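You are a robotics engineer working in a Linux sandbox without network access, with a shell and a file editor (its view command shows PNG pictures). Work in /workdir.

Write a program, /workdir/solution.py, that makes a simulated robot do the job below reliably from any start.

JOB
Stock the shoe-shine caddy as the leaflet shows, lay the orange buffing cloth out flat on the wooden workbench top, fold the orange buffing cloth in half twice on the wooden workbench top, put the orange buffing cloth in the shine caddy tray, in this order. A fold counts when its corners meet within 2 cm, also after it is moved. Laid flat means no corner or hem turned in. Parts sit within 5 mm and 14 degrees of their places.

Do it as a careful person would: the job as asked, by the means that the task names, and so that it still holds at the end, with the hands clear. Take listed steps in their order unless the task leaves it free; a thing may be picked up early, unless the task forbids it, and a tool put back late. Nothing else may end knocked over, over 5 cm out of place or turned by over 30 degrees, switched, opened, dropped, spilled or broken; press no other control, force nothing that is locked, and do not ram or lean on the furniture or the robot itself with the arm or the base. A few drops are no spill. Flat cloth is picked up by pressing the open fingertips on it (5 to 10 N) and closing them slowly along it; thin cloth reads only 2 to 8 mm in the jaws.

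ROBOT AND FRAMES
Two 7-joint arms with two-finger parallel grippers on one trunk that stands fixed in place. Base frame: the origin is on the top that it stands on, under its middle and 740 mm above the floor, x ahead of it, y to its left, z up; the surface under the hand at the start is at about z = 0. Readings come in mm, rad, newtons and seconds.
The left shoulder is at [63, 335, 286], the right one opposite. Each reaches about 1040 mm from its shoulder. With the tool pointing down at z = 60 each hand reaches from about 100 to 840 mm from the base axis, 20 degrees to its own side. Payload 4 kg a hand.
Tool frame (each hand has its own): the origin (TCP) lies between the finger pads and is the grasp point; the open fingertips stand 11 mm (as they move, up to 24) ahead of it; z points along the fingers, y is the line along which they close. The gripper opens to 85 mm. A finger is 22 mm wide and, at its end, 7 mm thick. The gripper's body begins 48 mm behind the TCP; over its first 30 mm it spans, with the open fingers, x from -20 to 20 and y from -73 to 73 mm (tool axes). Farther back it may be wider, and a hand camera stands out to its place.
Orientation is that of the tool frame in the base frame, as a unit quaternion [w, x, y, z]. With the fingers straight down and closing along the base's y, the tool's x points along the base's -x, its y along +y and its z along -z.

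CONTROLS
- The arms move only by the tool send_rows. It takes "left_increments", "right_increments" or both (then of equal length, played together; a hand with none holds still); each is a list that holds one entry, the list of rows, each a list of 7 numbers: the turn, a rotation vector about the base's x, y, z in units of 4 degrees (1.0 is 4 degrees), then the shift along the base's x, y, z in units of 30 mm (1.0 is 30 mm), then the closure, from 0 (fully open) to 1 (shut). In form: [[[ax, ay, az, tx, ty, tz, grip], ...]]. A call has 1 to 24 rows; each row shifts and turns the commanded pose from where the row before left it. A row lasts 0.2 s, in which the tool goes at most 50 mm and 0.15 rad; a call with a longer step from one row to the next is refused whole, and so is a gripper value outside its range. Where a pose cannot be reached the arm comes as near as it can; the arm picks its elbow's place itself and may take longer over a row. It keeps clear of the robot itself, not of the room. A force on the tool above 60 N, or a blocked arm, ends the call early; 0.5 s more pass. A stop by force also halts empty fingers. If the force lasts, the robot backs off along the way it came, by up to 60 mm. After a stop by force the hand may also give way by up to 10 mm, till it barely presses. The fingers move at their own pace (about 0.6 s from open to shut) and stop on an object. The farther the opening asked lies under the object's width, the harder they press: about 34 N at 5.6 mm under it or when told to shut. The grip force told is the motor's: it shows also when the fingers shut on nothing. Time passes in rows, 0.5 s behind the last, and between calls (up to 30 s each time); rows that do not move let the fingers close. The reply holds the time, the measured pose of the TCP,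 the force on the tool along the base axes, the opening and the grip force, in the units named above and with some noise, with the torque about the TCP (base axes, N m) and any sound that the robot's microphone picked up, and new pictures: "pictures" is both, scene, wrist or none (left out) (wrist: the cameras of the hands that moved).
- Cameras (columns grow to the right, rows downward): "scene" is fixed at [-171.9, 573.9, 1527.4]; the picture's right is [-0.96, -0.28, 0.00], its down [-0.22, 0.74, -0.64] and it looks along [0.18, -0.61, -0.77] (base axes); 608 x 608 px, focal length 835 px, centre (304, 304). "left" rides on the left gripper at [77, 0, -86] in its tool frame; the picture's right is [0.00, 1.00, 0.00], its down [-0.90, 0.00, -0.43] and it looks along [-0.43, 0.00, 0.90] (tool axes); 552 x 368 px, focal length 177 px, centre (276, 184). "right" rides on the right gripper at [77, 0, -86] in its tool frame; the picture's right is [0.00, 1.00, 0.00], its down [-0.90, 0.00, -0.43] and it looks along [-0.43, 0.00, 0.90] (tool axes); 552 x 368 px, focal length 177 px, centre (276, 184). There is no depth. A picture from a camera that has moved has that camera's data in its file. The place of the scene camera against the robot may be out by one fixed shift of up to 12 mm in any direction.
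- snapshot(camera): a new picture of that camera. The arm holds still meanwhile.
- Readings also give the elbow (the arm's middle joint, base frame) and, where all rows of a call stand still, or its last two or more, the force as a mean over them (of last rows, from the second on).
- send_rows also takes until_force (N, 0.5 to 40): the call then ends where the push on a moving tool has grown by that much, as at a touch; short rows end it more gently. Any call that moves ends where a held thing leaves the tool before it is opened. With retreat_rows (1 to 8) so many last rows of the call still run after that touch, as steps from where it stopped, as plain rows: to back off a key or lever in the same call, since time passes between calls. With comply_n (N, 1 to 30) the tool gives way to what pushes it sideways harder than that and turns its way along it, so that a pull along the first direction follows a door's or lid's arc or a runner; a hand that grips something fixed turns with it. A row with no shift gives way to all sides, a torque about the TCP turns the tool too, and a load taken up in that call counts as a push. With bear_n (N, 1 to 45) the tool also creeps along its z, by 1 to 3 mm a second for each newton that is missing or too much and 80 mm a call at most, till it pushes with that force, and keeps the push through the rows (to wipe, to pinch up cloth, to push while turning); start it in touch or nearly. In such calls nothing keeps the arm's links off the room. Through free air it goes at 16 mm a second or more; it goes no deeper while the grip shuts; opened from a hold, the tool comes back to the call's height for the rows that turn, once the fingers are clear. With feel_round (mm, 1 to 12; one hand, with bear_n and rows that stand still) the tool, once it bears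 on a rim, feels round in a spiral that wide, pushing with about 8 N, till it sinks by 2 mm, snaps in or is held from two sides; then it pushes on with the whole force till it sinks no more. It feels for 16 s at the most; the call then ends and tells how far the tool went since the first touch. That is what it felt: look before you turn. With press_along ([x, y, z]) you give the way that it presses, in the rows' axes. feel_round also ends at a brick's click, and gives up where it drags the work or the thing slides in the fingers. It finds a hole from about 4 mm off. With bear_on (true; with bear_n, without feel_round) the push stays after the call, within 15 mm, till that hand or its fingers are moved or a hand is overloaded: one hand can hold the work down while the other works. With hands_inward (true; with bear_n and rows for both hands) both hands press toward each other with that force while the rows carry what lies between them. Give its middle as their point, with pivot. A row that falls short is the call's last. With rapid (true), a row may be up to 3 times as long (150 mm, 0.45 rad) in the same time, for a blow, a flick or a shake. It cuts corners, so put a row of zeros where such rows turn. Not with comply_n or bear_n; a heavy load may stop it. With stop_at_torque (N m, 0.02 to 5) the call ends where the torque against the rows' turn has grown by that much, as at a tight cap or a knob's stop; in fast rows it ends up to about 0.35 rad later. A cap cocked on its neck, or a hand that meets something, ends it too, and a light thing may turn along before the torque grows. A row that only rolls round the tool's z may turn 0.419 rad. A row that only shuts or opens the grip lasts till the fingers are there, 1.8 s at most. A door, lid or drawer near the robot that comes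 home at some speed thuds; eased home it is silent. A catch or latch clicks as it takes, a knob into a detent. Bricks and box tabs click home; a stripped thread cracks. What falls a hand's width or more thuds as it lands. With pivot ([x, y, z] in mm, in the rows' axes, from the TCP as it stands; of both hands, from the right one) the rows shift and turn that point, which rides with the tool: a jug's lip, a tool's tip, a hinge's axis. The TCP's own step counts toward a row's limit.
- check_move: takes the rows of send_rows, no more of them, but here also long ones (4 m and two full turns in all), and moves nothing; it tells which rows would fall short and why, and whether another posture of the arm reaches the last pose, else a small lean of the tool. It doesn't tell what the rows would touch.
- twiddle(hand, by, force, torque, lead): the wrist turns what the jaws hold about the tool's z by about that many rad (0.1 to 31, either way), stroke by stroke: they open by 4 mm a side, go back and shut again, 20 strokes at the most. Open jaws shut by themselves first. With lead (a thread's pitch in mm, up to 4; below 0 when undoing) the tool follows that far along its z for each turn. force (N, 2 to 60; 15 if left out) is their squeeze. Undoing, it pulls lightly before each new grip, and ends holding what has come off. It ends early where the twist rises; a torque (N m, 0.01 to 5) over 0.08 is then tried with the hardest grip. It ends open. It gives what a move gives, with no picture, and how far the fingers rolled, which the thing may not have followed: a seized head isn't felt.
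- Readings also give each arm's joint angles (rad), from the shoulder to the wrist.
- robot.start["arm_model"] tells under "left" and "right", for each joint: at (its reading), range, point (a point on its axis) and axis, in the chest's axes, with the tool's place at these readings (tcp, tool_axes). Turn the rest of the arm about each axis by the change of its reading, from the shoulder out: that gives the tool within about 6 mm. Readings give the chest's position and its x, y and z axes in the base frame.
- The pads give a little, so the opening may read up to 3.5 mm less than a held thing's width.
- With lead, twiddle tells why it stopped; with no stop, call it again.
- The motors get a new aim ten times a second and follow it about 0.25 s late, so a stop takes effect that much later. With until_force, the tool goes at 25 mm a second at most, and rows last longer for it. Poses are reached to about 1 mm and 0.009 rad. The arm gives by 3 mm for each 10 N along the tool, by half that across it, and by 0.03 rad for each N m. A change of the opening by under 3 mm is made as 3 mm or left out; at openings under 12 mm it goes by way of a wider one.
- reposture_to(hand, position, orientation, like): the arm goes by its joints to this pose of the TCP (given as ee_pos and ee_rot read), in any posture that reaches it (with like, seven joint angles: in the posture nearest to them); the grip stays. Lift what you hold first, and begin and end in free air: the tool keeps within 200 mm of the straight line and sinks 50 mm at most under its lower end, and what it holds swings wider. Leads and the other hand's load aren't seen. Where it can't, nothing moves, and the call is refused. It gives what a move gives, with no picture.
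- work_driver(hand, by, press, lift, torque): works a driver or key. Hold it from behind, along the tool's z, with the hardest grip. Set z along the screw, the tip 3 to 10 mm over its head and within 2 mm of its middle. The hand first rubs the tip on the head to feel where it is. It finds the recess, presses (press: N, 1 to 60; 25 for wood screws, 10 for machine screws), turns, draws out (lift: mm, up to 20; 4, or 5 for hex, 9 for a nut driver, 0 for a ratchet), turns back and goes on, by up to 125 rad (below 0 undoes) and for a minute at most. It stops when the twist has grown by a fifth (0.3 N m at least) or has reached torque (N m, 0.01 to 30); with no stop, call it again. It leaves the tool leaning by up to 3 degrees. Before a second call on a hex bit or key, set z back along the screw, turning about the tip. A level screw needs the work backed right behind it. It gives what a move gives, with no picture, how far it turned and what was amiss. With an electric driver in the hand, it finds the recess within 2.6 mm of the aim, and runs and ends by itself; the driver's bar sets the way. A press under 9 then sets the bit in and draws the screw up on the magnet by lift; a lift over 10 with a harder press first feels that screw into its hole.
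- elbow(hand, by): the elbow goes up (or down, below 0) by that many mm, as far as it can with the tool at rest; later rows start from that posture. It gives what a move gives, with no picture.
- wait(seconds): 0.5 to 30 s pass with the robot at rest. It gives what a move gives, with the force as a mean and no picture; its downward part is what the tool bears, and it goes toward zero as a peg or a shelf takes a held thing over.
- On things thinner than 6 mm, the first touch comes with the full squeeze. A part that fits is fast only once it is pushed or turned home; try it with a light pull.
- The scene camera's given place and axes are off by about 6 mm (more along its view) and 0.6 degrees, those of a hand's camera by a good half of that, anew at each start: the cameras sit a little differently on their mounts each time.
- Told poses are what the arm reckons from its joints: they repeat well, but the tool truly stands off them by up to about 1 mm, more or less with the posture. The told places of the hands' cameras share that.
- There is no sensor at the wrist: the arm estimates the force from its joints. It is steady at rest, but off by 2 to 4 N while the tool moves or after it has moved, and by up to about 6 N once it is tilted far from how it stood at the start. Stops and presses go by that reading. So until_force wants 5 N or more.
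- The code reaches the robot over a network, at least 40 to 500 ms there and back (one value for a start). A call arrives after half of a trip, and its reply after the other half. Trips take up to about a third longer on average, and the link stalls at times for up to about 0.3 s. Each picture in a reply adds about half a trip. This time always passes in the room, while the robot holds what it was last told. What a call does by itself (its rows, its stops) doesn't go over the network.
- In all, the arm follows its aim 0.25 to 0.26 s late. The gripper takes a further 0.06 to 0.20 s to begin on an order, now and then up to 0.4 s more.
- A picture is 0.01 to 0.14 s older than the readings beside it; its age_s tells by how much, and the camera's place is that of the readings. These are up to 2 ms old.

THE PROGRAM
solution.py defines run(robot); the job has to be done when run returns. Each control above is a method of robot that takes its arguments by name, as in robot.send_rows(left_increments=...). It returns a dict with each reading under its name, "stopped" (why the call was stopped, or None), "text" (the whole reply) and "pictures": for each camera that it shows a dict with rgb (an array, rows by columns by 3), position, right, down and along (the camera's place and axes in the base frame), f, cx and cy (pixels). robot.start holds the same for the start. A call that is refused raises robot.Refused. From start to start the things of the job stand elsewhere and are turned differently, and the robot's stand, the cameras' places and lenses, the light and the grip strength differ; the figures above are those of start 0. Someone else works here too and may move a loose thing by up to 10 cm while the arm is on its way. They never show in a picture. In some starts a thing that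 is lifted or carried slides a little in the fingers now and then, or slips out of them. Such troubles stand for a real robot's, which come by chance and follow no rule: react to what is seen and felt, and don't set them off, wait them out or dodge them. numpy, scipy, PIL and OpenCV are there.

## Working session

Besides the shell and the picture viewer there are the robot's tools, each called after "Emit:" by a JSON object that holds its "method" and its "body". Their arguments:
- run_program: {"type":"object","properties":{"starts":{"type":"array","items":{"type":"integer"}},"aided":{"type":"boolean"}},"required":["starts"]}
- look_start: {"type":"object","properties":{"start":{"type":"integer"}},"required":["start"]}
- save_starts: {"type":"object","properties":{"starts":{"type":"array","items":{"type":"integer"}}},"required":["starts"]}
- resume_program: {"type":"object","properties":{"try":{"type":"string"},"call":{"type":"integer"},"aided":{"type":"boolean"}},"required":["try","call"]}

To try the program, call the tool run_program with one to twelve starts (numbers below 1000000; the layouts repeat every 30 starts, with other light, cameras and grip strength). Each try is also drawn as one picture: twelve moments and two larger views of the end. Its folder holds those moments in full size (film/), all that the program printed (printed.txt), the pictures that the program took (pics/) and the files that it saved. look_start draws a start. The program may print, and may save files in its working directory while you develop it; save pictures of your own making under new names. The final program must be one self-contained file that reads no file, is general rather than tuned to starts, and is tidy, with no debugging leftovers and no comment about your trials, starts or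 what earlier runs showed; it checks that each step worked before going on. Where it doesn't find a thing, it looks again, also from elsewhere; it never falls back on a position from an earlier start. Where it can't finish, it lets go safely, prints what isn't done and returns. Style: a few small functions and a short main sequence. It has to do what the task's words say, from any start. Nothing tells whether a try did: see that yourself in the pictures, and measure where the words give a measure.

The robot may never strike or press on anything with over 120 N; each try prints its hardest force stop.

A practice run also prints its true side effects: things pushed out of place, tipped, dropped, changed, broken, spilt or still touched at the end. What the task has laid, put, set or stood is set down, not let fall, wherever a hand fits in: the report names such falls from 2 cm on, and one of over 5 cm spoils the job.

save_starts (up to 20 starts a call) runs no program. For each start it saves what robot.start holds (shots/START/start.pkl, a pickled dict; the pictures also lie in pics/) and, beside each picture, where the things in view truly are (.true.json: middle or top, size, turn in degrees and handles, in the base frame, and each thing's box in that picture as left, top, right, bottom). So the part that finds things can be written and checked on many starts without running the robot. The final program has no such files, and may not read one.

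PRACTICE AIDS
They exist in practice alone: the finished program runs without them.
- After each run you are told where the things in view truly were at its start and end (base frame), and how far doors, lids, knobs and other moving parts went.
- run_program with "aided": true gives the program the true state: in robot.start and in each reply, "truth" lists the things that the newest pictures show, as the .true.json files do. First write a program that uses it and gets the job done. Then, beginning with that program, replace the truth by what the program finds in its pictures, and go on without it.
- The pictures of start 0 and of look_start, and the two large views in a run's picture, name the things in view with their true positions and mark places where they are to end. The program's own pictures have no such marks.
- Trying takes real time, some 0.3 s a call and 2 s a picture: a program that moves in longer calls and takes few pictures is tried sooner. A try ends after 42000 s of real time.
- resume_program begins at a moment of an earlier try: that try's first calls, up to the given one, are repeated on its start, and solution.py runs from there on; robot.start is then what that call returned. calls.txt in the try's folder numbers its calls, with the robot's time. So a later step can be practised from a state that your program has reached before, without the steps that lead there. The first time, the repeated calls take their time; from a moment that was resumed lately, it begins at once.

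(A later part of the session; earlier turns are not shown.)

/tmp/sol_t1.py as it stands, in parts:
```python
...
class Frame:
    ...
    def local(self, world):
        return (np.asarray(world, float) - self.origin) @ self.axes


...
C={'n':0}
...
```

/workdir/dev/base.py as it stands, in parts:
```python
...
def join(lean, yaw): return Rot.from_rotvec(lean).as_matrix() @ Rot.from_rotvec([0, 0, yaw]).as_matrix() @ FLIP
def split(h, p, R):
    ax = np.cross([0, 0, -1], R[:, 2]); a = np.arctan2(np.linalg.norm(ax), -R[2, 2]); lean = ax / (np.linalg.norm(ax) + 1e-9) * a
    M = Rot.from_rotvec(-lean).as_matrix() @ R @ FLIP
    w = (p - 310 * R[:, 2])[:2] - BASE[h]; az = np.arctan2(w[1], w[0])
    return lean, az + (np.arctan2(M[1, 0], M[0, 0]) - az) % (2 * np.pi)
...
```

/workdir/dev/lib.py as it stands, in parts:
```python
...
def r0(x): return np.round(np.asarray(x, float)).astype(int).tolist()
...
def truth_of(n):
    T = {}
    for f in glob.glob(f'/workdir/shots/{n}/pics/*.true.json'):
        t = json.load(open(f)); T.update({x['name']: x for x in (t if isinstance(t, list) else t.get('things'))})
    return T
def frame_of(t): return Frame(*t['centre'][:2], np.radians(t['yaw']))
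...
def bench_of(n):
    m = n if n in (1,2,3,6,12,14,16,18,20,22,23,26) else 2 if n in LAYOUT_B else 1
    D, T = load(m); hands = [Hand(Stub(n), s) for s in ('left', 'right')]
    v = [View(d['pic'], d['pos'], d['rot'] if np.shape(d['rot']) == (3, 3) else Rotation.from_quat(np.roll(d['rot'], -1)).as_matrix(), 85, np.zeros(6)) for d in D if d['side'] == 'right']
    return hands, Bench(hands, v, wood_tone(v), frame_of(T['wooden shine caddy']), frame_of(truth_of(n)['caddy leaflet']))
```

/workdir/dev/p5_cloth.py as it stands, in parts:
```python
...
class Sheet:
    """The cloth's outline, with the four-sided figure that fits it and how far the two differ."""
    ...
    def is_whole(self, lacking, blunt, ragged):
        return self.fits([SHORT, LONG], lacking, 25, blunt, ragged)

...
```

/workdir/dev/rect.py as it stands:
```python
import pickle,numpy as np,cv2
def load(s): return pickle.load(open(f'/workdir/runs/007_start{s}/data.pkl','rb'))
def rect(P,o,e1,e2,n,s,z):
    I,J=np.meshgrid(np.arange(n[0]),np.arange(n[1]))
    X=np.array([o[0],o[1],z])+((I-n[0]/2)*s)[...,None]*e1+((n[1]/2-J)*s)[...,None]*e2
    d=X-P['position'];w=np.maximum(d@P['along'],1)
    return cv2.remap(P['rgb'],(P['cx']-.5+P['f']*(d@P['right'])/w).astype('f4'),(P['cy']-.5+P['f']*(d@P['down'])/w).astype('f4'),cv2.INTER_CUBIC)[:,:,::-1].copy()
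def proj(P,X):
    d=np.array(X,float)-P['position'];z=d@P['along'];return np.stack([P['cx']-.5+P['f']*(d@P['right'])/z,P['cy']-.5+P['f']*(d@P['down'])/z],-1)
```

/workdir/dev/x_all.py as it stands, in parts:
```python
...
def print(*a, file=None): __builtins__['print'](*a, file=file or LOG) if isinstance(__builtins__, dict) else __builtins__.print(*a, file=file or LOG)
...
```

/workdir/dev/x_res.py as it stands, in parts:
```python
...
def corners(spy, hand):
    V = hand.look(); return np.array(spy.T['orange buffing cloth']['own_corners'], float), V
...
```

```bash
cd /workdir; cp dev/clean060.py solution.py; cat dev/x_note.py; cat dev/seq2.py; ls runs | tail -30; sed -n 1,60p runs/066*/printed.txt | cut -c1-260
```

```text
V = {}; NPIC = [0]; STAGE = ['flat']; CTX = {}
def spread_of(K): return round(max(np.linalg.norm(a - b) for a, b in combinations(K, 2)))
def true_cloth(): c = SPY[0].T['orange buffing cloth']; return c, np.array(c['own_corners'], float)
def keep(v): return (v.picture, v.pos, v.rot, v.gap)
def peek(tag, point, outward, z=55):
    hands, bench = CTX['hands'], CTX['bench']; r = hands[1]; r.opening = OPEN
    pos, rot, room = r.eased(at_height(point - 5 * outward, z), pointing(bearing(-outward), 0.5), bench.solids)
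    if room > 5 and travel(r, (pos, rot), bench.solids):
        v = r.look(); DATA.append(dict(tag=tag, t=SPY[0].t, K=true_cloth()[1], views=[keep(v)]))
    rise([r], bench.solids)
def note(tag, x, *more):
    spy = SPY[0]
    if tag in ('parts', 'close', 'near', 'held', 'down', 'felt', 'plan'): return note_stock(tag, x, *more)
    if tag == 'tip':
        K = true_cloth()[1]; j = np.linalg.norm(K - x, axis=1).argmin(); DATA.append(dict(tag='tip', t=spy.t, K=K, corner=x, more=more[1:], views=[keep(more[0])]))
        return log('  tip', round(spy.t), j, 'true', r0(K[j, 2]), 'in', r0(np.linalg.norm((K[j] - x)[:2])), 'beyond, slope', r1(more[1:]), 'est', round(3 + more[1] / max(more[2] - .3, .5)))
    if tag == 'brink': return log(tag, r1(x), r1(more))
    if tag == 'leaflet':
        t = spy.T['caddy leaflet']; f = lambda F: (*r0(F.origin[:2]), r0(np.degrees(wrapped(F.yaw))))
        return log(tag, round(spy.t), 'seen', f(x), 'expected', f(more[0]), 'true', r0(t['centre'][:2]), t['yaw'])
    if tag == 'caddy':
        t = spy.T['wooden shine caddy']; return log(tag, round(spy.t), r1(x.world(WELLS[[0, 3]]) - more[0].world(WELLS[[0, 3]])), round(more[1], 2), r1(x.origin[:2] - t['centre'][:2]))
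    if tag == 'at':
        h = CTX['hands'][1]; v = h.look(); K = true_cloth()[1]; DATA.append(dict(tag='at', stage=x, t=spy.t, K=K, views=[keep(v)]))
        return log('  at', x, r0(more[0].local(h.pos + 24 * h.rot[:, 2])), r0(more[0].local(K)), spread_of(K), h.gap)
    if tag == 'wipe':
        inward, h, n = more; v = h.look() if n else None; c, K = true_cloth(); j = np.linalg.norm(K - x, axis=1).argmin(); q = K[j] - at_height(x, 0)
        DATA.append(dict(tag='wipe%d' % n, t=spy.t, K=K, corner=x, inward=inward, views=[keep(v)] if n else [])); CTX.setdefault('w', []).append(r0([q @ inward, q @ np.cross(UP, inward), q[2]]))
        if n == 2: log('  wipe', h.side[0], j, *CTX.pop('w'), 'gap', h.gap)
        return
    if isinstance(x, Carry):
        hs = list(x.poses); r = CTX['hands'][1]; see = False; v = r.look() if see else None; c, K = true_cloth(); tips = np.array([h.pos + tip_ahead(h.gap) * h.rot[:, 2] for h in hs])
        DATA.append(dict(tag=tag, stage=STAGE[0], t=spy.t, K=K, open=c['lies_open'], tips=tips, gaps=[h.gap for h in hs], lane=[*x.lane.origin[:2], x.lane.yaw], V=dict(V), info=getattr(x, 'info', None), views=[keep(v)] if see else []))
        if tag == 'carry': log(f'  carry t{spy.t:.0f}', ''.join(h.side[0] for h in hs), 'lane', r0(CTX['bench'].caddy.local(x.lane.origin)[:2]), r0(np.degrees(wrapped(x.lane.yaw - CTX['bench'].caddy.yaw))), 'm', round(x.merit), *getattr(x, 'info', {}).values(), 'gaps', [h.gap for h in hs])
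        return
    c, K = true_cloth(); NPIC[0] += 1; pic = spy.last['pictures']['right']; r = CTX['hands'][1]; W = View(pic, r.pos, r.rot, r.gap, r.mount)
    DATA.append(dict(tag=tag, t=spy.t, K=K, ring=x.ring, open=c['lies_open'], top=c['top_z'], how=more[0] if tag == 'flat' else tag, V=dict(V), views=[keep(W)]))
    CTX['share'] = x.share; ctr = x.middle; n = 260; k = 1.9 if x.share > 0.35 or tag == 'flat' else 1.1
    I, J = np.meshgrid(np.arange(n), np.arange(n)); X = np.stack([(I - n / 2) * k, (n / 2 - J) * k, I * 0 + 20 * (tag == 'f3')], -1) @ CTX['bench'].caddy.axes.T + ctr
    im = sample(pic['rgb'], W.project(X))[:, :, ::-1].copy()
    for q in (K - ctr) @ CTX['bench'].caddy.axes: cv2.circle(im, (int(round(n / 2 + q[0] / k)), int(round(n / 2 - q[1] / k))), 2, (255, 0, 0), -1)
    cv2.putText(im, f'{NPIC[0]}{more[0] if tag == "flat" else tag} ' + (f'{c["lies_open"]}' if tag in ('flat', 'f1') else f'{spread_of(K)}'), (4, 252), 0, .7, (255, 255, 255), 2); cv2.imwrite(f'top_{NPIC[0]:02d}{tag}.png', im)
    t = f'{NPIC[0]} {more[0] if tag == "flat" else tag} t{spy.t:.0f} share {x.share:.2f} ' + (f'sides {r0(x.sides)} blunt {r0(x.blunt)} rag {x.ragged.max():.0f} ' if x.share > 0.8 or tag != 'flat' else '') + f'| open {c["lies_open"]} top {c["top_z"]:.0f}'
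    if tag == 'flat': log(t, r0(np.linalg.norm(K - np.roll(K, -1, 0), axis=1)), r0(K[:, 2]) if x.share > 0.8 else '')
    else: L = more[0].local(K); log(t, r0(L), 'spread', spread_of(K) if x.share < 0.4 else sorted(round(np.linalg.norm(a - b)) for a, b in combinations(K, 2))[:2])
    vary()
def dump():
    if 'bench' in CTX: b = CTX['bench']; pickle.dump((DATA, CTX['hands'][1].mount, b.wood, [*b.caddy.origin[:2], b.caddy.yaw]), open('data.pkl', 'wb'))
import pickle,glob,sys
for d in sorted(glob.glob(f'/workdir/runs/{sys.argv[1]}_start*')):
    try: D=pickle.load(open(d+'/data.pkl','rb'))[0]
    except Exception: continue
    E=[e for e in D if 'how' in e]
    print(d.split('start')[1],' '.join((f"[{n+1}]" if n%5==4 else '')+f"{e['how']}{round(100*e['open'])}" for n,e in enumerate(E)))
058_start37
058_start43
058_start44
058_start45
058_start46
058_start47
058_start48
058_start52
058_start54
058_start59
058_start62
059_start9
060_start63
060_start64
060_start65
060_start66
060_start67
060_start68
060_start69
060_start70
060_start71
060_start72
060_start73
060_start74
061_start63
062_start63
063_start63
064_start63
065_start63
066_start63
```

View /workdir/start0/pics/000_scene.png

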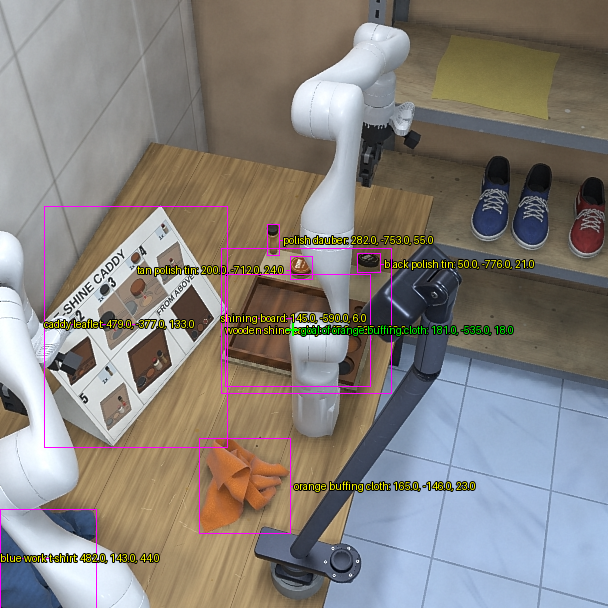

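```bash
cd /workdir; cat dev/lib.py; ls runs | sed 's/_start.*//' | sort | uniq -c | tail -28 | tr '\n' ' '; cat > dev/a70.py <<'E'
from lib import *
import pickle,glob,sys,collections
def state(e):
    """per own corner: how far the true corner is from the fitted corner"""
    try: S=Sheet(e['ring'])
    except Exception: return None
    if not S.is_whole(90,60,50): return None
    K=e['K']; out=[]
    for j in range(4):
        k=np.linalg.norm((S.corners-K[j])[:,:2],axis=1).argmin()
        out.append((np.linalg.norm((S.corners[k]-K[j])[:2]),K[j,2],S.blunt[k]))
    return out
def tag(s):
    d,z,b=s
    return ('.' if z<10 else '^') if d<12 else ('U' if z<2.6 else 'T')+str(round(d))
for run in sys.argv[1:]:
  for d in sorted(glob.glob(f'/workdir/runs/{run}_start*')):
    try: D=pickle.load(open(d+'/data.pkl','rb'))[0]
    except Exception: continue
    line=[]; held=''
    for e in D:
        if e['tag']=='laid': held=''.join(str(np.linalg.norm(e['K']-t,axis=1).argmin()) if np.linalg.norm(e['K']-t,axis=1).min()<50 else '-' for t in e['tips'])
        if e['tag']=='flat':
            s=state(e); h=e['how']
            line.append(h+(held if h[0] in 'sFdD' else '')+(':'+','.join(map(tag,s)) if s else ''))
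    print(d.split('/')[-1],' '.join(line))
E
cd dev; python3 a70.py 057 058 066
```

```text
import pickle, sys, os
_src = ''.join(open(f'/workdir/dev/{p}.py').read() for p in ('p0_head','p1_view','p2_arm','p3_find','p4_stock','p4b_leaflet','p5_cloth'))
exec(_src)
def r0(x): return np.round(np.asarray(x, float)).astype(int).tolist()
def r1(x): return np.round(np.asarray(x, float), 1).tolist()
def note(*a): pass
import glob, json
from rect import load
class Stub:
    def __init__(s, n): s.start = pickle.load(open(f'/workdir/shots/{n}/start.pkl', 'rb'))
def truth_of(n):
    T = {}
    for f in glob.glob(f'/workdir/shots/{n}/pics/*.true.json'):
        t = json.load(open(f)); T.update({x['name']: x for x in (t if isinstance(t, list) else t.get('things'))})
    return T
def frame_of(t): return Frame(*t['centre'][:2], np.radians(t['yaw']))
LAYOUT_B = (2, 6, 12, 22, 24, 29)
def bench_of(n):
    m = n if n in (1,2,3,6,12,14,16,18,20,22,23,26) else 2 if n in LAYOUT_B else 1
    D, T = load(m); hands = [Hand(Stub(n), s) for s in ('left', 'right')]
    v = [View(d['pic'], d['pos'], d['rot'] if np.shape(d['rot']) == (3, 3) else Rotation.from_quat(np.roll(d['rot'], -1)).as_matrix(), 85, np.zeros(6)) for d in D if d['side'] == 'right']
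    return hands, Bench(hands, v, wood_tone(v), frame_of(T['wooden shine caddy']), frame_of(truth_of(n)['caddy leaflet']))
     12 039       5 040      12 041      12 042       1 043       1 044      12 045       1 046       1 047       1 048       1 049       1 050       1 051       1 052       1 053       1 054       1 055       1 056      12 057      12 058       1 059      12 060       1 061       1 062       1 063       1 064       1 065       1 066 057_start27 d1 s13 s20 s12 s1- s12:.,T43,T29,U49 s30:.,T31,U82,U58 w:.,T32,U80,U49 s30:.,T30,U65,U55 w s31 s12:.,T46,.,T23 w:.,T43,.,T27 s-0 s23:U19,T15,U17,T30 w:U24,^,.,T28 w sx0- s30:U25,.,.,T14 w:U23,.,.,. w:U23,.,.,. Fx21:U22,.,U20,T15 w:U22,.,U18,T14 w:U22,.,U18,T14 s12:.,.,U19,T15 w:.,.,U24,^ s30:.,.,.,T14 w:.,.,.,T16 w:.,.,.,T15 F10:T53,T43,.,U13
057_start30 d1 s1- s13 s30 s01:T17,.,.,T50 w:.,.,.,T55 w:.,.,.,T55 sx23:.,.,T25,T60 w d- s-2 d2 s-3 s32:^,.,.,T31 w:T21,.,.,^ s10:^,U14,.,T30 w:T14,U13,.,T25 w:T18,.,.,T20 F30:T74,^,.,T36 s12:.,T17,.,. w:.,.,.,. t:.,.,.,. s30:.,.,.,^ w:.,.,.,^ t:.,.,.,^ sx23:.,.,T12,^ s-2:U22,U77,^,. w:U24,U79,.,. w:U23,U77,.,. sx-3
057_start31 d2 d0 s-0 s03:^,U23,^,. w:^,U23,^,. sx03:T23,U25,^,. w:.,U22,^,. w:.,U21,^,. s03:T20,U24,.,. w:T16,U23,.,. w:T16,U23,.,. F23:.,T17,T55,T35 w:.,^,T56,T19 sx01:.,^,T59,T29 w:.,^,T58,T30 s23:.,^,T61,T21 w:.,^,U64,T20 F03:T57,.,T60,T53 s10:T60,.,T31,T26 w:T60,.,T30,T27 s-2:T59,.,U18,T45 w:T56,.,U15,T44 s1- s13 s01:.,^,T51,. w:.,T22,T49,. s30:.,^,.,U13 w:.,^,.,. t:.,^,.,. t:.,^,.,.
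057_start32 d3 s03 s21:.,.,.,^ w:.,.,.,^ t:.,.,.,^ t:.,.,.,. s-- s10:.,.,.,. w:.,.,.,. t:.,.,.,. t:.,.,.,. d- d1 d- d1 d- d1 d- d0 d- d1 d- d0 s-1
057_start33 d3 s03 s21:.,.,T16,U30 w:.,.,^,U33 w:.,.,^,U28 s10:.,.,^,. w:.,.,^,. t:.,.,^,. t:.,.,^,.
057_start34 d2 d0 s21 s03:U28,U81,.,U15 s32:.,U22,T17,. w:.,.,.,. w:.,.,.,. s03:.,.,.,. w:.,.,.,. t:.,.,.,. t:.,.,.,.
057_start35 
057_start36 d- d0 s30 s01:.,U12,.,T22 w:.,.,.,T23 w:.,.,.,T24 s12:.,.,.,. t:.,.,.,. t:.,.,.,. t:.,.,.,. d2 d0 d- s-3 s-- s-- s-- s01 s01 s12:.,.,.,. sx30:T20,.,.,. w:T13,.,.,. t:.,.,.,. t:.,.,.,.
057_start37 
057_start40 d2 d1 s10:U46,U37,T29,. w:U40,U23,T24,. s-2 s-2 s-2 d0 d2 d0 s10:.,T25,U44,U21 w:.,T17,U32,. w:.,^,U34,. s32:.,T21,U36,U22 w:.,T23,U34,. w:.,T24,U34,. s03:.,T26,U20,. w:.,T17,U31,. w:.,T15,^,. t:.,T15,^,. F12:.,T45,T34,. w:.,T15,T24,. s30:T15,.,.,. w:T14,.,.,. t:.,.,.,. t:.,.,.,. sx12:.,.,.,. w:.,.,U16,. t:.,.,.,. t:.,.,.,. F03:T30,^,^,^ w:.,^,^,T92 s21:^,^,^,. w:^,^,^,.
057_start42 d1 s03:.,.,.,U14 w:.,.,.,. t:.,.,.,. t:.,.,.,. s-3 d0 s2- s03:.,.,.,U36 w:.,.,.,U41 w:.,.,.,U39 s-0 s-0 s-0 sx03 sx1- s03:T14,U126,.,T57 s32:.,U59,T13,U40 w d0 s21 s10 s10 s-3:T24,T45,.,T57 sx21 s03:.,U48,U21,T33 w:.,U53,T29,U43
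057_start8 d2 d2 d1 s-1 s03:^,.,.,. w:^,.,.,. w:^,.,.,. t:^,.,.,. t:^,.,.,.
058_start35 d- s30 sx01 s01:T14,^,.,U57 w:.,.,.,U57 w:.,.,.,U58 s01:.,.,.,U58 w:.,.,.,U59 w:.,.,.,U59 s01:.,.,.,U59 w:.,.,.,U58 F21:.,^,T14,T42 w:.,.,.,^ d0 d3 s13 s21:.,.,U22,T39 w:.,U28,U30,^ s03:.,U32,T30,. w:.,U31,T30,^ s21:.,.,T21,T21 F3- s03 s-1 s10:.,.,.,U38 w:U14,.,.,U38 w:.,.,.,U32 s21:.,T38,.,U14 w:.,U36,.,. w:.,U35,.,. s03:T15,T23,.,. w:.,T23,.,.
058_start37 d2 d0 s10 s32:.,T25,.,U30 w:T14,^,.,U24 w:T14,^,.,U23 s10:.,T13,.,U23 w:.,^,.,U23 w:.,^,.,U22 F30:T55,.,.,T57 w:T44,.,.,T57 w:T43,.,.,T56 sx3- d1 s1- s01:^,U17,.,T20 w:.,.,.,T15 sx23:.,.,U13,^ w:.,.,.,^ t:.,.,.,^ t:.,.,.,^ s01:.,.,.,^ t:.,.,.,^ t:.,.,.,^ d2 s12
058_start43 d- s-- s03:.,U33,.,. w:.,U35,.,. w:.,U34,.,. s32:.,U32,.,U15 w:.,U28,.,U24 w:.,U26,.,U31 s21:U61,U19,.,. w:U54,U22,.,. w:U54,U28,.,. F3- s23:T47,^,U28,T31 w:T44,^,.,T37 sx-2 s-2 s30:T15,.,.,. w:.,.,.,. t:.,.,.,. t:.,.,.,. t:.,.,.,.
058_start44 d3 s21 s03:.,.,T54,U15 w:.,.,T53,. w:.,.,T61,. s21:.,.,^,U30 w:.,.,U22,U34 w:.,.,U23,U34 s10:.,^,.,. w:.,.,.,. t:.,.,.,. d- d- s02 s-1 s10:T27,U40,T14,U37 s21:U53,T65,T21,T33 s03:U38,T86,.,U13 s2-:T75,T88,T13,U48 w:T59,T69,.,U44 w:U50,T76,.,U42 sx32:U53,T75,T21,U47 w:U50,T73,.,U50 w:U40,T64,.,U47 sx32:U46,T63,T21,U52 w:U31,T47,.,U49 F12:.,T20,T60,T49 s01:.,T14,.,T46 w:.,^,.,T24 w:.,^,.,T17
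058_start45 d- d0 s0- s1- s10:.,.,.,. w:.,.,.,. t:.,.,.,. t:.,.,.,. d- s-3 sx2- sx20 s-3 s-3 s21:.,U25,.,U24 w:.,U32,.,U23 w:.,U32,.,U23 s03:.,U16,U41,U28 w:.,.,T39,U14 w:.,.,T41,U12 s10:.,.,.,. w:.,.,.,.
058_start46 d1 s13 s32:T41,.,^,U23 s21:.,U30,T16,. w:.,U20,U19,. s03:.,U41,U27,. w:.,U41,U26,. w:.,U42,U27,. s21 F30:T41,.,.,T45 w:T15,.,.,T54 s30:^,.,.,U55 s01:T12,.,.,T22 w:.,.,.,^ w:.,.,.,^ t:.,.,.,^ t:.,.,.,^
058_start47 d0 s20 s03:.,.,.,. w:.,.,.,. t:.,.,.,. t:.,.,.,. t:.,.,.,. d0 s03:T45,U28,.,. w:T27,U23,.,. w:T26,U30,.,. sx21:T19,U27,T20,. w:T17,U29,T16,. w:T18,U30,T16,. s03:T19,U33,^,. w:^,U33,^,. w:^,U33,^,. F23:.,T32,T59,T52 w:.,T31,T63,T31 w:.,T31,T62,T31 sx01:.,T12,T66,T35 w:.,T18,T38,T26 w:.,T18,T38,T26 s23:.,T18,T14,T25 w:.,T14,T25,T25 s30:.,T19,.,. w:.,^,.,. t:.,^,.,. t:.,^,.,. t:.,^,.,. s30:.,T22,.,.
058_start48 d3 s-1:U80,.,.,. w:U90,.,.,. s23:.,.,.,. w:.,.,.,U13 w:.,.,.,U12 s01:^,U21,.,. w:.,.,.,. t:.,.,.,. t:.,.,.,. d2 d0 s0- s23:^,^,.,T48 w:^,^,.,U46 w:^,^,.,U48 s01:^,.,.,U45 w:^,.,.,U46 w:^,.,.,U46 s12:T30,U14,T15,U50 w:^,.,.,T32 F10:T67,T62,.,T42 w:T16,T24,.,T19 w:T16,T24,.,T19 s10:^,T25,U57,T21 w:T25,T23,T31,T20 w:T24,T23,U13,T22 s10:T25,^,.,T37
058_start52 d2 s-3 s21:.,U34,U25,. w:.,U32,.,. sx03:T21,U23,.,. w:T17,U22,.,. w:T17,U23,.,. s03:T18,.,.,. w:.,.,.,. t:.,.,.,. t:.,.,.,. d- d3 D- s0- sx30 s0- s30:T26,T33,.,^ w:T25,T17,.,^ w:T26,T16,.,^ s2- sx02 s-2 d0 s10:U17,T71,^,U13 w:U37,T76,^,. s32 Fx30 sx32:^,U31,.,U43 w:^,U24,.,U37 w:^,U24,.,U37 sx32:^,U24,.,U37
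058_start54 d0 s20 sx12 s03 s03 s32 s03 s32 s03 s12 s03 s32:U37,T48,U44,U33 s10:U33,^,.,. w:U27,^,.,^ w:U28,^,.,^ t:U23,^,.,^ t:U17,^,.,^ t:U17,^,.,^ s32:U13,.,.,. w:U13,.,.,. t:U12,.,.,.
058_start59 d- s-1:.,T22,U73,U79 s03:.,.,.,U97 s21:.,.,U18,U99 s10:.,U14,U12,U92 F12:.,T22,T33,T71 s01:.,T19,T30,. w:.,T24,T30,. sx23:.,T27,T23,. w:.,T23,T23,. s01:.,T23,T26,. w:.,.,^,. d2 d- s-- s-- s-- s-- s-- s-- s-- s-3 s-- s-- s-- s-- s--
058_start62 d1 sx-3 s3- s03:.,.,U47,. w:.,.,U50,U24 sx10:T19,.,U56,U26 s03:^,.,U83,U32 w:.,.,T73,U44 w:.,.,T74,U46 s10:.,U22,.,U14 w:.,U12,.,U18 w:.,.,.,U19 t:.,.,.,U20 t:.,.,.,U18 t:.,.,.,U16 d- s-1 s03 s03 s03 s03:.,T20,^,T22 w:.,^,.,U23 w:.,^,.,U17 s10:.,T27,.,U26 w:.,.,.,U21 w:.,.,.,. t:.,.,.,. sx--
066_start63 F:T48,T63,.,T37 w:T23,T40,.,T16 s12:.,T40,.,T65 w:.,T29,.,T54 s30:.,T36,U28,T41 w:.,T27,U32,T40 F10:T51,T25,^,. w:T48,T28,^,U13 t:T47,T27,^,U13 t:T48,T25,^,. s32:^,U32,T13,. w:.,U31,^,U28 sx21:.,.,^,U24 s10:.,.,.,U23 w:.,.,.,U22 t:.,.,.,U21 t:.,.,^,U20 w:.,.,^,U21 s21:.,T14,T17,U18 w:^,.,^,U18 t:.,.,^,U18 w:.,.,^,U19
```

```bash
cd /workdir; grep -n "class Bench" -A75 dev/p3_find.py; sed -n 1,40p dev/p3_find.py; cat > dev/a71.py <<'E'
from lib import *
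for n in range(30):
    try: T=truth_of(n); C=frame_of(T['wooden shine caddy'])
    except Exception as e: print(n,'-'); continue
    print(n,'mast',r0(C.local([0,0,0])[:2]),'yaw',r0(np.degrees(C.yaw)),'L',r0(C.local([63,335,0])[:2]),'R',r0(C.local([-63,-335,0])[:2]))
for n in (1,2):
    hands,b=bench_of(n); print(n,'middle',r0(b.caddy.local(b.middle)),'brink',r0(b.caddy.local(b.brink.origin)),[ (h.side,r0(b.caddy.local(h.shoulder))) for h in hands])
    for s in b.solids: print('  ',r0(b.caddy.local(s.centre)),r0(s.half))
E
cd dev; python3 a71.py
```

```text
178:class Bench:
179-    """What stands on the bench, as solids to keep clear of, and the middle of the room between the caddy and the shirt.
180-
181-    Its frame is that in which the caddy is first seen, with y toward the wall.
182-    """
183-
184-    def __init__(self, hands, views, wood, caddy, leaflet):
185-        bare = np.max([view.at(coloured(view, wood, 'wood'), PLAN.points) for view in views], axis=0) > 0.6
186-        bare = largest_patch(ndimage.binary_opening(bare, iterations=4))
187-        blue = pooled(views, [coloured(view, wood, 'blue') for view in views], PLAN.points) > 0.3
188-        (start, near, _), (end, wall, _) = np.percentile(caddy.local(PLAN.points[bare]), [0.05, 99.95], axis=0)
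189-        start = min(start, caddy.local(hands[0].shoulder)[0] - 45)
190-        self.wood, self.frame, self.caddy = wood, caddy, caddy
191-        self.top = block(caddy, (start, end), (near, wall), 9).distance(PLAN.points) < 0
192-        shirt = Heap(largest_patch(ndimage.binary_opening(blue & self.top & ~bare, iterations=3)))
193-        beyond = [((-2000, 2000), (wall, 2000)), ((min(end, 530) + 20, 2000), (-2000, 2000)),
194-                  ((-2000, 2000), (-2000, near - 480)), ((-2000, start - 45), (wall - 300, 2000))]
195-        board, walls = block(caddy, (-120, 230), (-155, 155), 12), [block(caddy, u, v, 2000) for u, v in beyond]
196-        self.fixed = robot_solids(hands) + [shirt, board] + walls
197-        for hand in hands:
198-            hand.walls = walls
199-        strips = caddy.world([[(u, v, 50) for v in np.arange(wall - 470, wall - 100, 10)] for u in range(-120, -600, -5)])
200-        width = 5 * len(list(takewhile(lambda strip: shirt.distance(strip).min() > 0, strips)))
201-        self.middle = caddy.world([-120 - max(width, 360) / 2, wall - 290, 0])
202-        self.furnish(leaflet, [])
203-        self.find_brink(near)
204-
205-    def find_brink(self, near):
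206-        """Finds where the widest free way leads to the bench's front edge; the brink's x points off the bench."""
207-        ways = self.frame.world([[(u, v, 5) for v in np.arange(near, near + 400, 20)] for u in range(-150, -500, -4)])
208-        self.brink = Frame(*ways[clearance(ways, 0, self.fixed).argmax(), 0, :2], self.frame.yaw - np.pi / 2)
209-        self.top |= np.linalg.norm(PLAN.points - self.brink.origin, axis=-1) < 120
210-
211-    def part(self, kind):
212-        return next((part for part in self.parts if part.kind is kind), None)
213-
214-    def others(self, kind):
215-        return [part for part in self.parts if part.kind is not kind]
216-
217-    def furnish(self, leaflet, parts):
218-        self.leaflet, self.parts = leaflet, parts
219-        self.steady = self.fixed + [block(self.caddy, *extent) for extent in CADDY]
220-        self.standing = self.steady + [plate_of(leaflet)]
221-        self.solids = self.standing + [part.solid() for part in parts]
222-
223-
224-# ---------------------------------------------------------------- the parts
225-
226-class Kind:
227-    """A part that is round about its axis.
228-
229-    Its profile and the rings that show on it are (height, radius) pairs; so is its mark, a patch of these colours.
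230-    A flat part is known by the light ring printed on its lid, a long one by its outline.
231-    """
232-
233-    def __init__(self, name, well, profile, rings, mark, colours, grip):
234-        self.name, self.well, self.rings, self.mark, self.colours, self.grip = name, well, rings, mark, colours, grip
235-        self.heights, self.radii = np.array(profile, float).T
236-        self.length, self.width = self.heights[-1], 2 * self.radii.max()
237-        self.flat = self.length < self.width
238-
239-    def radius(self, height):
240-        return np.interp(height, self.heights, self.radii, -1, -1)
241-
242-
243-TIN = [(0, 27), (24, 27)], [(24, 21.6)], (24, 25)
244-KINDS = [
245-    Kind('black tin', WELLS[0], *TIN, ('black', 'grey'), 17),
246-    Kind('tan tin', WELLS[1], *TIN, ('orange',), 17),
247-    Kind('bottle', WELLS[2], [(0, 17.6), (46, 18), (55, 12), (71, 12)], [(1, 17.4), (56, 12), (71, 12)], (65, 13), ('red',), 36),
248-    Kind('dauber', WELLS[3], [(0, 10), (38, 8.3), (55, 9.5), (62, 14), (69, 14), (70, 12.5), (86, 13.5)], [(0, 9.5), (70, 13), (86, 12.9)],
249-         (80, 13), ('black',), 65),
250-]
251-
252-
253-class Part:


# ---------------------------------------------------------------- the bench, the caddy and the leaflet

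ANY = (-9, 9)
COLOURS = {  # ranges of the four tones, counted from those of the bench's wood
    'wood': [(-0.07, 0.08), (-0.1, 0.13), ANY, ANY],
    'brown': [(-0.08, 0.22), ANY, ANY, (0.08, 9)],
    'orange': [(0.14, 9), (-0.17, 9), ANY, ANY],
    'red': [(0.28, 9), (-9, -0.1), ANY, ANY],
    'black': [(-9, -0.04), ANY, (-9, -0.45), ANY],
    'grey': [(-9, -0.13), (-9, -0.18), ANY, ANY],
    'white': [(-0.3, -0.11), (-0.45, -0.21), (-0.3, 9), ANY],
    'blue': [(-9, -0.3), (-9, -0.45), (-9, -0.35), ANY],
}
WELLS = np.array([[-74, -110.4, 18.7], [-10.5, -110.4, 18.7], [44, -110.4, 18.7], [87, -110.4, 18.7]])
WELL_RADII, BLOCK_TOP, RIM = (27.9, 27.9, 18.9, 10.9), 28.0, 44.0
CADDY = [((-112, 112), (-146, -70), BLOCK_TOP), ((-112, 112), (-74.7, -67.7), RIM), ((-112, 112), (139, 146), RIM),
         ((-112, -105), (-74, 146), RIM), ((105, 112), (-74, 146), RIM)]
TRAY = np.array([0, 36, 18.0])
LEAFLET = np.array([[-210, -96, 0], [210, -96, 0], [210, 57, 265], [-210, 57, 265]])


class Plan:
    """The bench seen from above, as a grid."""

    def __init__(self, cell, corner, size):
        self.cell, self.corner = cell, np.array(corner[:2], float)
        rows, columns = np.mgrid[:int(size[1] / cell), :int(size[0] / cell)]
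        self.points = self.place(np.stack([columns, rows], -1))

    def place(self, pixels):
        xy = self.corner + np.asarray(pixels, float) * self.cell
        return np.concatenate([xy, np.full_like(xy[..., :1], 3.0)], -1)

    def at(self, grid, points):
        return sample(grid.astype(np.float32, copy=False), (points[..., :2] - self.corner) / self.cell)


PLAN = Plan(2.0, (-150, -1150), (1120, 1650))
0 mast [-535, -145] yaw -90 L [-870, -82] R [-200, -208]
1 mast [-535, -145] yaw -90 L [-870, -82] R [-200, -208]
2 mast [-684, 105] yaw -45 L [-877, 386] R [-492, -177]
3 mast [-535, -145] yaw -90 L [-870, -82] R [-200, -208]
4 mast [-535, -145] yaw -90 L [-870, -82] R [-200, -208]
5 mast [-535, -145] yaw -90 L [-870, -82] R [-200, -208]
6 mast [-685, 105] yaw -45 L [-878, 387] R [-493, -176]
7 -
8 mast [-535, -145] yaw -90 L [-870, -82] R [-200, -208]
9 mast [-535, -145] yaw -90 L [-870, -82] R [-200, -208]
10 -
11 mast [-535, -145] yaw -90 L [-870, -82] R [-200, -208]
12 mast [-685, 105] yaw -45 L [-878, 387] R [-493, -176]
13 mast [-535, -145] yaw -90 L [-870, -82] R [-200, -208]
14 mast [-535, -145] yaw -90 L [-870, -82] R [-200, -208]
15 mast [-535, -145] yaw -90 L [-870, -82] R [-200, -208]
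16 mast [-535, -145] yaw -90 L [-870, -82] R [-200, -208]
17 mast [-535, -145] yaw -90 L [-870, -82] R [-200, -208]
18 mast [-535, -145] yaw -90 L [-870, -82] R [-200, -208]
19 mast [-535, -145] yaw -90 L [-870, -82] R [-200, -208]
20 mast [-535, -145] yaw -90 L [-870, -82] R [-200, -208]
21 mast [-535, -145] yaw -90 L [-870, -82] R [-200, -208]
22 mast [-684, 105] yaw -45 L [-877, 386] R [-492, -177]
23 mast [-535, -145] yaw -90 L [-870, -82] R [-200, -208]
24 mast [-685, 105] yaw -45 L [-878, 387] R [-493, -176]
25 mast [-535, -145] yaw -90 L [-870, -82] R [-200, -208]
26 mast [-535, -145] yaw -90 L [-870, -82] R [-200, -208]
27 mast [-535, -145] yaw -90 L [-870, -82] R [-200, -208]
28 mast [-535, -145] yaw -90 L [-870, -82] R [-200, -208]
29 mast [-684, 105] yaw -45 L [-877, 386] R [-492, -177]
1 middle [-328, 291, 0] brink [-370, -209, 0] [('left', [-865, -85, 286]), ('right', [-205, -85, 286])]
   [-535, -145, 48] [50, 0, 48]
   [-535, -163, 106] [88, 30, 16]
   [-535, -251, 500] [20, 0, 410]
   [-865, -85, 170] [48, 0, 170]
   [-205, -85, 170] [48, 0, 170]Traceback (most recent call last):
  File "/workdir/dev/a71.py", line 8, in <module>
    for s in b.solids: print('  ',r0(b.caddy.local(s.centre)),r0(s.half))
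                                                   ^^^^^^^^
AttributeError: 'Heap' object has no attribute 'centre'
```

```bash
cd /workdir; cat dev/us.py; cd dev; python3 us.py 060 | cut -c1-1800
```

```text
# us.py RUN [starts]: action sequences of an un-aided run: action share/lacking/blunt
from lib import *
import re
for f in sorted(glob.glob(f'/tmp/un_{sys.argv[1]}_*.pkl')):
    n=f[:-4].split('_')[-1]
    if sys.argv[2:] and n not in sys.argv[2:]: continue
    out=[]
    for i,e in enumerate(pickle.load(open(f,'rb'))):
        S=Sheet(e['ring']); runs=[len(x) for x in re.findall('c([se]+)',e['kinds'])]
        a=f'\n  [{i}]S' if runs and max(runs)>=15 else ''.join(map(str,runs))+':' if runs else '='
        if a=='=' and out: a=out.pop()[0]
        out.append((a,f'{100*S.share:.0f}'+(f'/{S.lacking.max():.0f}/{S.blunt.max():.0f}' if S.share>.75 else '')))
    print(n,' '.join(a+b for a,b in out).replace('\n  ',''))
63 =20 [1]S32 [2]S45 [4]S61 [6]S65 [8]S90/46/34 777:97/6/31 7:96/5/31 [11]S87/48/30 77:88/51/30 [13]S87/48/29 777:88/52/28 [15]S93/21/29 77:94/12/31 7:94/11/30 [18]S79/40/12 7:82/29/12 7:82/33/10 7:82/35/9 7:83/29/8 7:83/33/9 7:83/28/7 [25]S90/30/30 777:96/9/27 77:97/8/26 77:97/9/26 7:91/20/28 777:95/9/26 77:94/14/24 [32]S91/24/32 777:95/13/27 77:95/13/26 14:80/54/31 777:87/41/23 7:87/40/22 7:83/56/21 777:87/36/18 7:87/34/16 [41]S95/15/25 777:97/14/19 7:98/5/17 7:98/6/18 7:91/27/21 777:96/9/18 7:97/7/18 [48]S93/36/20 77:96/8/22 7:97/8/19 9:47 [53]S40 7:40 [56]S34 [57]S27 [59]S27 [60]S39 [61]S57 [63]S69 [64]S72 77:79/41/29 77:22 [67]S30 [68]S73 777:85/33/33 77:86/31/29 7:89/26/32 7:91/15/32 77:93/21/29 77:93/12/29 [75]S93/12/30 77:95/7/29 77:96/9/28 [78]S82/47/33 777:94/12/30 7:95/13/30 7:96/10/29 77:96/8/27 12:43 [85]S47 [87]S51 [89]S30 [90]S49 [92]S50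 [94]S49 [96]S49 [98]S32 [99]S39 [101]S79/52/31 777:73 [103]S87/45/11 77:95/13/29 7:95/14/29 [106]S91/16/29 77:94/13/31 7:94/13/30 [109]S91/20/33 777:96/10/30 7:96/12/29 12:80/38/31 777:87/28/9 7:87/29/9 7:88/23/11 7:88/23/11 7:88/23/10 7:89/23/11 7:88/24/12 [120]S86/24/12 777:97/9/11 7:97/7/11 7:98/6/11 7:98/5/11 7:99/3/9 10:50 7:50 10:47 10:47 6:47 [133]S47 [135]S49 [137]S52 7:54 [140]S52 [142]S50 7:51 [145]S42 [146]S59 7:57
64 =22 [1]S31 [2]S52 [4]S68 [5]S68 [6]S71 [8]S90/22/15 777:95/12/6 7:95/9/6 11:49 7:48 10:47 9:24 7:25 10:24 5:24
65 =17 [2]S22 [3]S29 [4]S26 [6]S33 [7]S41 [9]S38 [11]S41 [13]S85/36/17 7777:87/36/14 7:91/21/14 7:93/15/13 7:92/14/14 7:93/12/14 7:93/11/14 7:93/11/14 7:92/14/14 7:93/12/14 7:92/15/15 [24]S87/42/16 777:90/21/16 7:90/20/16 [27]S88/22/15 7777:90/20/16 77:89/20/17 12:70 [32]S83/70/9 7:87/54/5 7:86/55/5 7:87/52/5 7:87/56/6 7:87/51/4 [38]S83/37/11 77:92/13/22 7:92/21/29 [41]S88/36/25 7777:92/13/27 7:92/14/29 [44]S90/19/29 777:92/16/29 7:92/15/28 12:92/18/16 7:92/18/8 7:92/17/7 7:95/12/6 10:47 7:47 10:46 9:24 7:24 10:24 6:15 [59]S20 [61]S25 [63]S28 [64]S19 [66]S28 [67]S29 [69]S47 [71]S48 [73]S67 [74]S76/68/15 7777:82/95/17 [76]S88/26/10 777:92/14/6 7:93/17/7 7:93/12/6 10:48 7:47 10:45 8:14 [86]S25 [88]S27 [89]S25 [90]S32 [91]S58 7:59 [94]S77/34/51 [95]S86/38/13 7777:94/14/10 7:94/11/8 11:48 7:48 10:47 9:23 7:23 10:23 5:22
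66 =18 [3]S35 [4]S67 7:66 [7]S75 [8]S76/95/6 [9]S91/20/6 77:96/7/5 10:49 10:48 8:24 7:24 7:24 10:24 5:23
67 =16 [1]S27 [3]S51 [4]S75/118/14 7:73 [7]S65 [8]S82/44/16 777:83/43/17 77:83/43/17 [11]S88/27/7 77:92/18/6 7:95/14/6 7:95/11/6 10:49 7:49 10:47 8:24 7:25 10:24 5:21 [24]S37 [25]S42 [27]S63 [29]S89/33/10 777:92/20/7 7:95/12/6 7:96/10/5 7:98/5/5 10:50 7:50 10:45 8:24 7:25 10:24 5:23
68 =17 [1]S25 [3]S33 [4]S44 [6]S64 [8]S84/49/10 777:86/36/10 7:86/37/6 7:79/67/7 77:80/68/7 [13]S80/64/12 77:89/46/11 7:91/24/11 7:93/15/8 12:47 7:47 10:46 9:24 7:24 10:24 5:23
69 =20 [1]S38 [2]S58 10:34 [5]S34 [7]S49 [8]S41 [9]S79/98/10 [10]S81/70/11 77:84/69/8 7:84/74/8 [13]S82/59/15 77:83/58/18 [15]S80/58/19 7777:87/46/17 7:86/45/17 [18]S70 [20]S78/79/29 [21]S75/87/25 [23]S80/62/30 777:83/53/26 7:83/51/24 [26]S80/59/30 777:84/49/27 7:83/50/28 [29]S77/46/25 777:81/55/27 7:83/47/27 7:83/48/28 [33]S79/52/33 7777:81/54/28 777:82/51/29 777:81/51/31 7:76/61/24 777:81/46/30 7:80/46/29 [40]S73 [41]S77/52/26 777:84/53/27 77:83/49/29 [44]S81/44/27 777:83/45/29 7:83/49/27 [47]S72 777:22 [49]S38 [50]S48 [52]S79/93/20 [53]S83/51/21 777:89/59/22 77:89/32/19 7:82/51/32 7777:86/42/28 777:91/26/24 777:91/27/24 7:85/42/31 7777:93/17/25 77:94/15/24 7:93/13/27 7:87/38/31 777:94/12/28 7:94/12/28 14:62 [69]S75 [70]S86/41/33 7777:89/31/24 777:93/22/22 777:95/12/17 7:96/7/17 7:89/31/19 777:90/26/19 7:86/39/20 777:93/13/16 7:95/9/18 7:95/8/15 7:88/30/19 77:89/24/16 [84]S82/32/14 777:95/10/18 7:94/10/22 10:36 7:35 [90]S26 [91]S32 [92]S79/57/23 777:94/12/11 7:90/33/16 77:94/12/12 7:94/13/12 77:94/11/12 7:93/15/11 9:34 [102]S42 [104]S54 [106]S31 [107]S23 [109]S31 [110]S32 [112]S32 [114]S39 [116]S76/52/19 777:78/49/15 7:84/43/18 7:84/41/13 7:89/28/18 7:89/28/17 [122]S77/52/11 77:79/50/8 7:80/52/8 7:82/45/7 7:83/42/8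 7:83/43/7 7:84/45/8 7:84/44/7 7:83/41/5 7:85/45/6 7:85/47/9
70 =17 [2]S29 [3]S38 [5]S68 7:66 7777:31 [9]S57 [11]S70 [12]S73 [13]S81/60/14 77:84/42/14 7:89/20/28 77:90/27/28 [17]S31 [19]S41 [21]S82/42/23 777:90/17/27 77:91/17/26 [24]S88/26/29 777:91/15/28 7:91/16/26 7:85/34/31 777:85/32/32 14:74 777:73 7:73 7:75 7:75/49/11 7:76/50/11 7:76/51/7 7:76/48/10 7:77/46/6 7:77/45/7 7:78/40/5 7:78/43/5 7:79/37/5 7:78/43/7 [43]S87/27/12 7:93/14/10 7:94/11/9 [47]S85/53/10 77:87/46/8 7:88/43/7 7:88/45/8 7:88/41/9 7:87/45/7 [53]S87/32/13 7:88/27/13 7:90/24/14 7:91/19/11 7:92/14/12 7:92/13/12 7:92/14/11 [61]S88/23/9 7:89/21/8 7:92/17/10 7:91/17/8 10:47 7:47 10:43 8:24 7:24 10:23 5:23
71 =17 [2]S22 [4]S32 [5]S37 [7]S91/20/6 7:91/20/8 7:93/17/4 10:47 7:47 10:44 8:25 [16]S34 [17]S36 [19]S41 [21]S48 [23]S54 [25]S90/29/10 77:90/26/8 7:92/14/7 7:93/14/6 10:48 7:47 10:44 8:23 7:24 10:23 5:22
72 =18 [2]S53 [3]S47 [4]S79/88/10 [6]S79/64/11 777:82/68/9 [8]S75/76/10 [9]S85/58/7 77:88/51/7 7:89/39/6 7:88/45/6 7:88/43/6 7:88/46/5 [15]S82/76/16 9:82/60/18 77:85/56/9 [18]S83/49/12 7777:89/40/5 7:89/37/4 7:90/38/5 7:90/38/6 7:89/34/4 7:90/39/4 [25]S81/62/7 77:84/56/7 [27]S86/37/10 777:91/34/8 7:90/33/3 7:90/38/5 7:90/34/4 7:90/34/5 7:90/34/5 7:81/53/10 777:87/47/5 7:87/44/6 7:88/49/5 7:88/49/5 7:87/47/6 7:88/47/5 [41]S86/41/12 77:89/39/8 7:90/34/5 7:90/36/7 7:91/34/6 7:90/37/6 7:89/37/5 7:90/35/6 7:89/38/7 [50]S83/68/8 [51]S86/48/8 77:89/38/7 7:90/37/7 7:91/37/8 7:91/32/7 7:91/33/6 7:90/37/7 [58]S81/65/11 777:85/46/9 7:87/49/8 7:87/44/7 7:87/42/9 7:88/46/8 7:87/41/8 7:88/45/9 7:87/46/9 [67]S80/59/10 777:27 [70]S31 [71]S54 [73]S92/39/13 77:94/21/10 7:96/12/12 7:98/5/12 7:100/5/10 7:99/6/11 7:100/3/11 7:100/2/11 7:99/4/11 7:100/2/11 [83]S89/42/20 777:92/36/19 7:93/37/19 [86]S88/33/16 777:89/39/15 7:90/33/16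 7:90/32/15 7:86/41/19 777:88/37/17 7:88/36/17 [93]S95/14/19 777:97/9/17 7:97/7/17 [96]S82/50/19 77:84/49/17 7:84/49/17 7:83/59/6 77:85/53/7 7:87/38/6 7:89/28/7 7:94/16/8 7:97/7/8 7:96/14/6 7:95/15/10 7:96/11/8 7:98/4/11 7:100/4/13 7:99/5/12 7:100/3/12 7:100/4/12 7:98/9/10 7:99/5/9 7:94/23/14 7777:96/13/12 7:97/7/10 7:96/9/11 7:98/8/9 7:99/6/12 7:96/11/9
73 =18 [2]S34 [3]S34 [4]S47 [6]S71 7777:75/51/26 77:75/50/28 [9]S91/18/14 77:92/17/13 7:95/15/12 7:95/8/11 7:95/9/11 7:96/9/11 [15]S82/50/9 77:87/46/11 7:89/36/13 7:88/40/18 [20]S83/78/13 9:21 [23]S20 [25]S30 [26]S50 [28]S30 [30]S33 [32]S75/70/33 7777:82/40/24 77:87/38/16 7:87/38/15 7:87/23/16 [37]S88/20/16 777:91/17/7 7:93/15/5 7:94/12/6 7:95/12/6 7:95/9/5 10:49 7:48 10:47 8:24 7:25 10:24 5:23
74 =20 [1]S27 [2]S22 [3]S36 [4]S51 [6]S90/25/15 777:92/19/12 7:96/14/12 7:96/8/11 7:97/7/9 11:49 7:49 10:48 9:24 7:25 10:24 5:23
```

```bash
cd /workdir; which gcc cc g++ clang; nproc; python3 -c "import numba" ; python3 -c "import mujoco"; head -30 dev/chain2.py
```

```text
2
import numpy as np,cv2,sys
sys.path.insert(0,'dev')
from chain import sim
def batch(way,L,tau,damp,mu=0.4):
    B=len(way); n=8; l=(L/n)[:,None]; dt=0.004; P=np.stack([way[:,:1,0]+0*l*np.arange(n+1),way[:,:1,1]-l*np.arange(n+1)],-1); V=0*P
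    a=b=way[:,0].copy(); tilt=np.full(B,np.nan); K=way.shape[1]-1; idx=np.arange(n); over=np.zeros(B); back=np.zeros(B)
    for i in range(int((K*.2+.6)/dt)):
        s=min(i*dt/.2,K-1e-6); k=int(s); aim=way[:,k]+(s-k)*(way[:,k+1]-way[:,k])
        a=a+(aim-a)*dt/tau[:,None]; b=b+(a-b)*dt/tau[:,None]
        V[...,1]-=9810*dt; V*=1-damp[:,None,None]*dt; Q=P+V*dt; Q[:,0]=b
        d=P[:,-2]-P[:,-1]; ang=np.degrees(np.arctan2(d[:,0],d[:,1])); new=np.isnan(tilt)&(Q[...,1].min(1)<0); tilt[new]=ang[new]; over=np.maximum(over,abs(ang))
        pen=np.zeros((B,n+1))
        for _ in range(2):
            d=Q[:,1:]-Q[:,:-1]; ln=np.linalg.norm(d,axis=-1); u=d/ln[...,None]; A=np.zeros((B,n,n)); A[:,idx,idx]=2; A[:,0,0]=1; c=-(u[:,1:]*u[:,:-1]).sum(-1); A[:,idx[1:],idx[:-1]]=c; A[:,idx[:-1],idx[1:]]=c
            f=np.linalg.solve(A,(ln-l)[...,None])*u; Q[:,1:]-=f; Q[:,1:-1]+=f[:,1:]; pen+=np.maximum(-Q[...,1],0); Q[...,1]=np.maximum(Q[...,1],0)
        Q[...,0]-=np.clip(Q[...,0]-P[...,0],-mu*pen,mu*pen); V=(Q-P)/dt; P=Q; back=np.minimum(back,P[:,-1,0])
    return tilt,L-np.linalg.norm(P[:,0]-P[:,-1],axis=1),over,back
CASES=np.array([(L,t,d) for L in (305,265) for t in (.05,.11) for d in (.3,2.5)])
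def ways(X):
    W=np.zeros((len(X),10,2)); W[:,:-1,0]=X[:,:9]; W[:,:,1]=325; W[:,4:-1,1]=X[:,9:]; W[:,-1]=[-25,30]; return W
def cost(X):
    W=ways(X); m=len(CASES); t,slack,over,back=(v.reshape(-1,m) for v in batch(np.repeat(W,m,0),*np.tile(CASES,(len(X),1)).T))
    step=np.linalg.norm(np.diff(W,axis=1),axis=-1)
    return (np.maximum(60-np.nan_to_num(t),0)**2/30+np.maximum(slack-12,0)**2/30+np.maximum(over-110,0)+np.maximum(-back-380,0)*.3).mean(1)+np.maximum(step-float(sys.argv[1]),0).sum(1)+np.maximum(-W[...,0].min(1)-340,0)+np.maximum(W[...,0].max(1)+20,0)+0.01*abs(np.diff(W,2,axis=1)).sum((1,2)),t,slack
rng=np.random.default_rng(0); mu=np.array([-150,-230,-310,-310,-260,-190,-130,-80,-45,300,200,120,70,45.]); C=np.eye(14)*30**2
for it in range(22):
    X=rng.multivariate_normal(mu,C,100); c,t,s=cost(X); o=np.argsort(c)[:16]; D=X[o]-mu; C=.6*C+.4*D.T@D/16; mu=X[o].mean(0)
c,t,s=cost(mu[None]); W=ways(mu[None])[0]; print(c,t.round(),s.round()); print(W.round().astype(int).tolist())which: no gcc in (/usr/local/sbin:/usr/local/bin:/usr/sbin:/usr/bin:/sbin:/bin)
which: no cc in (/usr/local/sbin:/usr/local/bin:/usr/sbin:/usr/bin:/sbin:/bin)
which: no g++ in (/usr/local/sbin:/usr/local/bin:/usr/sbin:/usr/bin:/sbin:/bin)
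which: no clang in (/usr/local/sbin:/usr/local/bin:/usr/sbin:/usr/bin:/sbin:/bin)
Traceback (most recent call last):
  File "<string>", line 1, in <module>
    import numba
ModuleNotFoundError: No module named 'numba'
```

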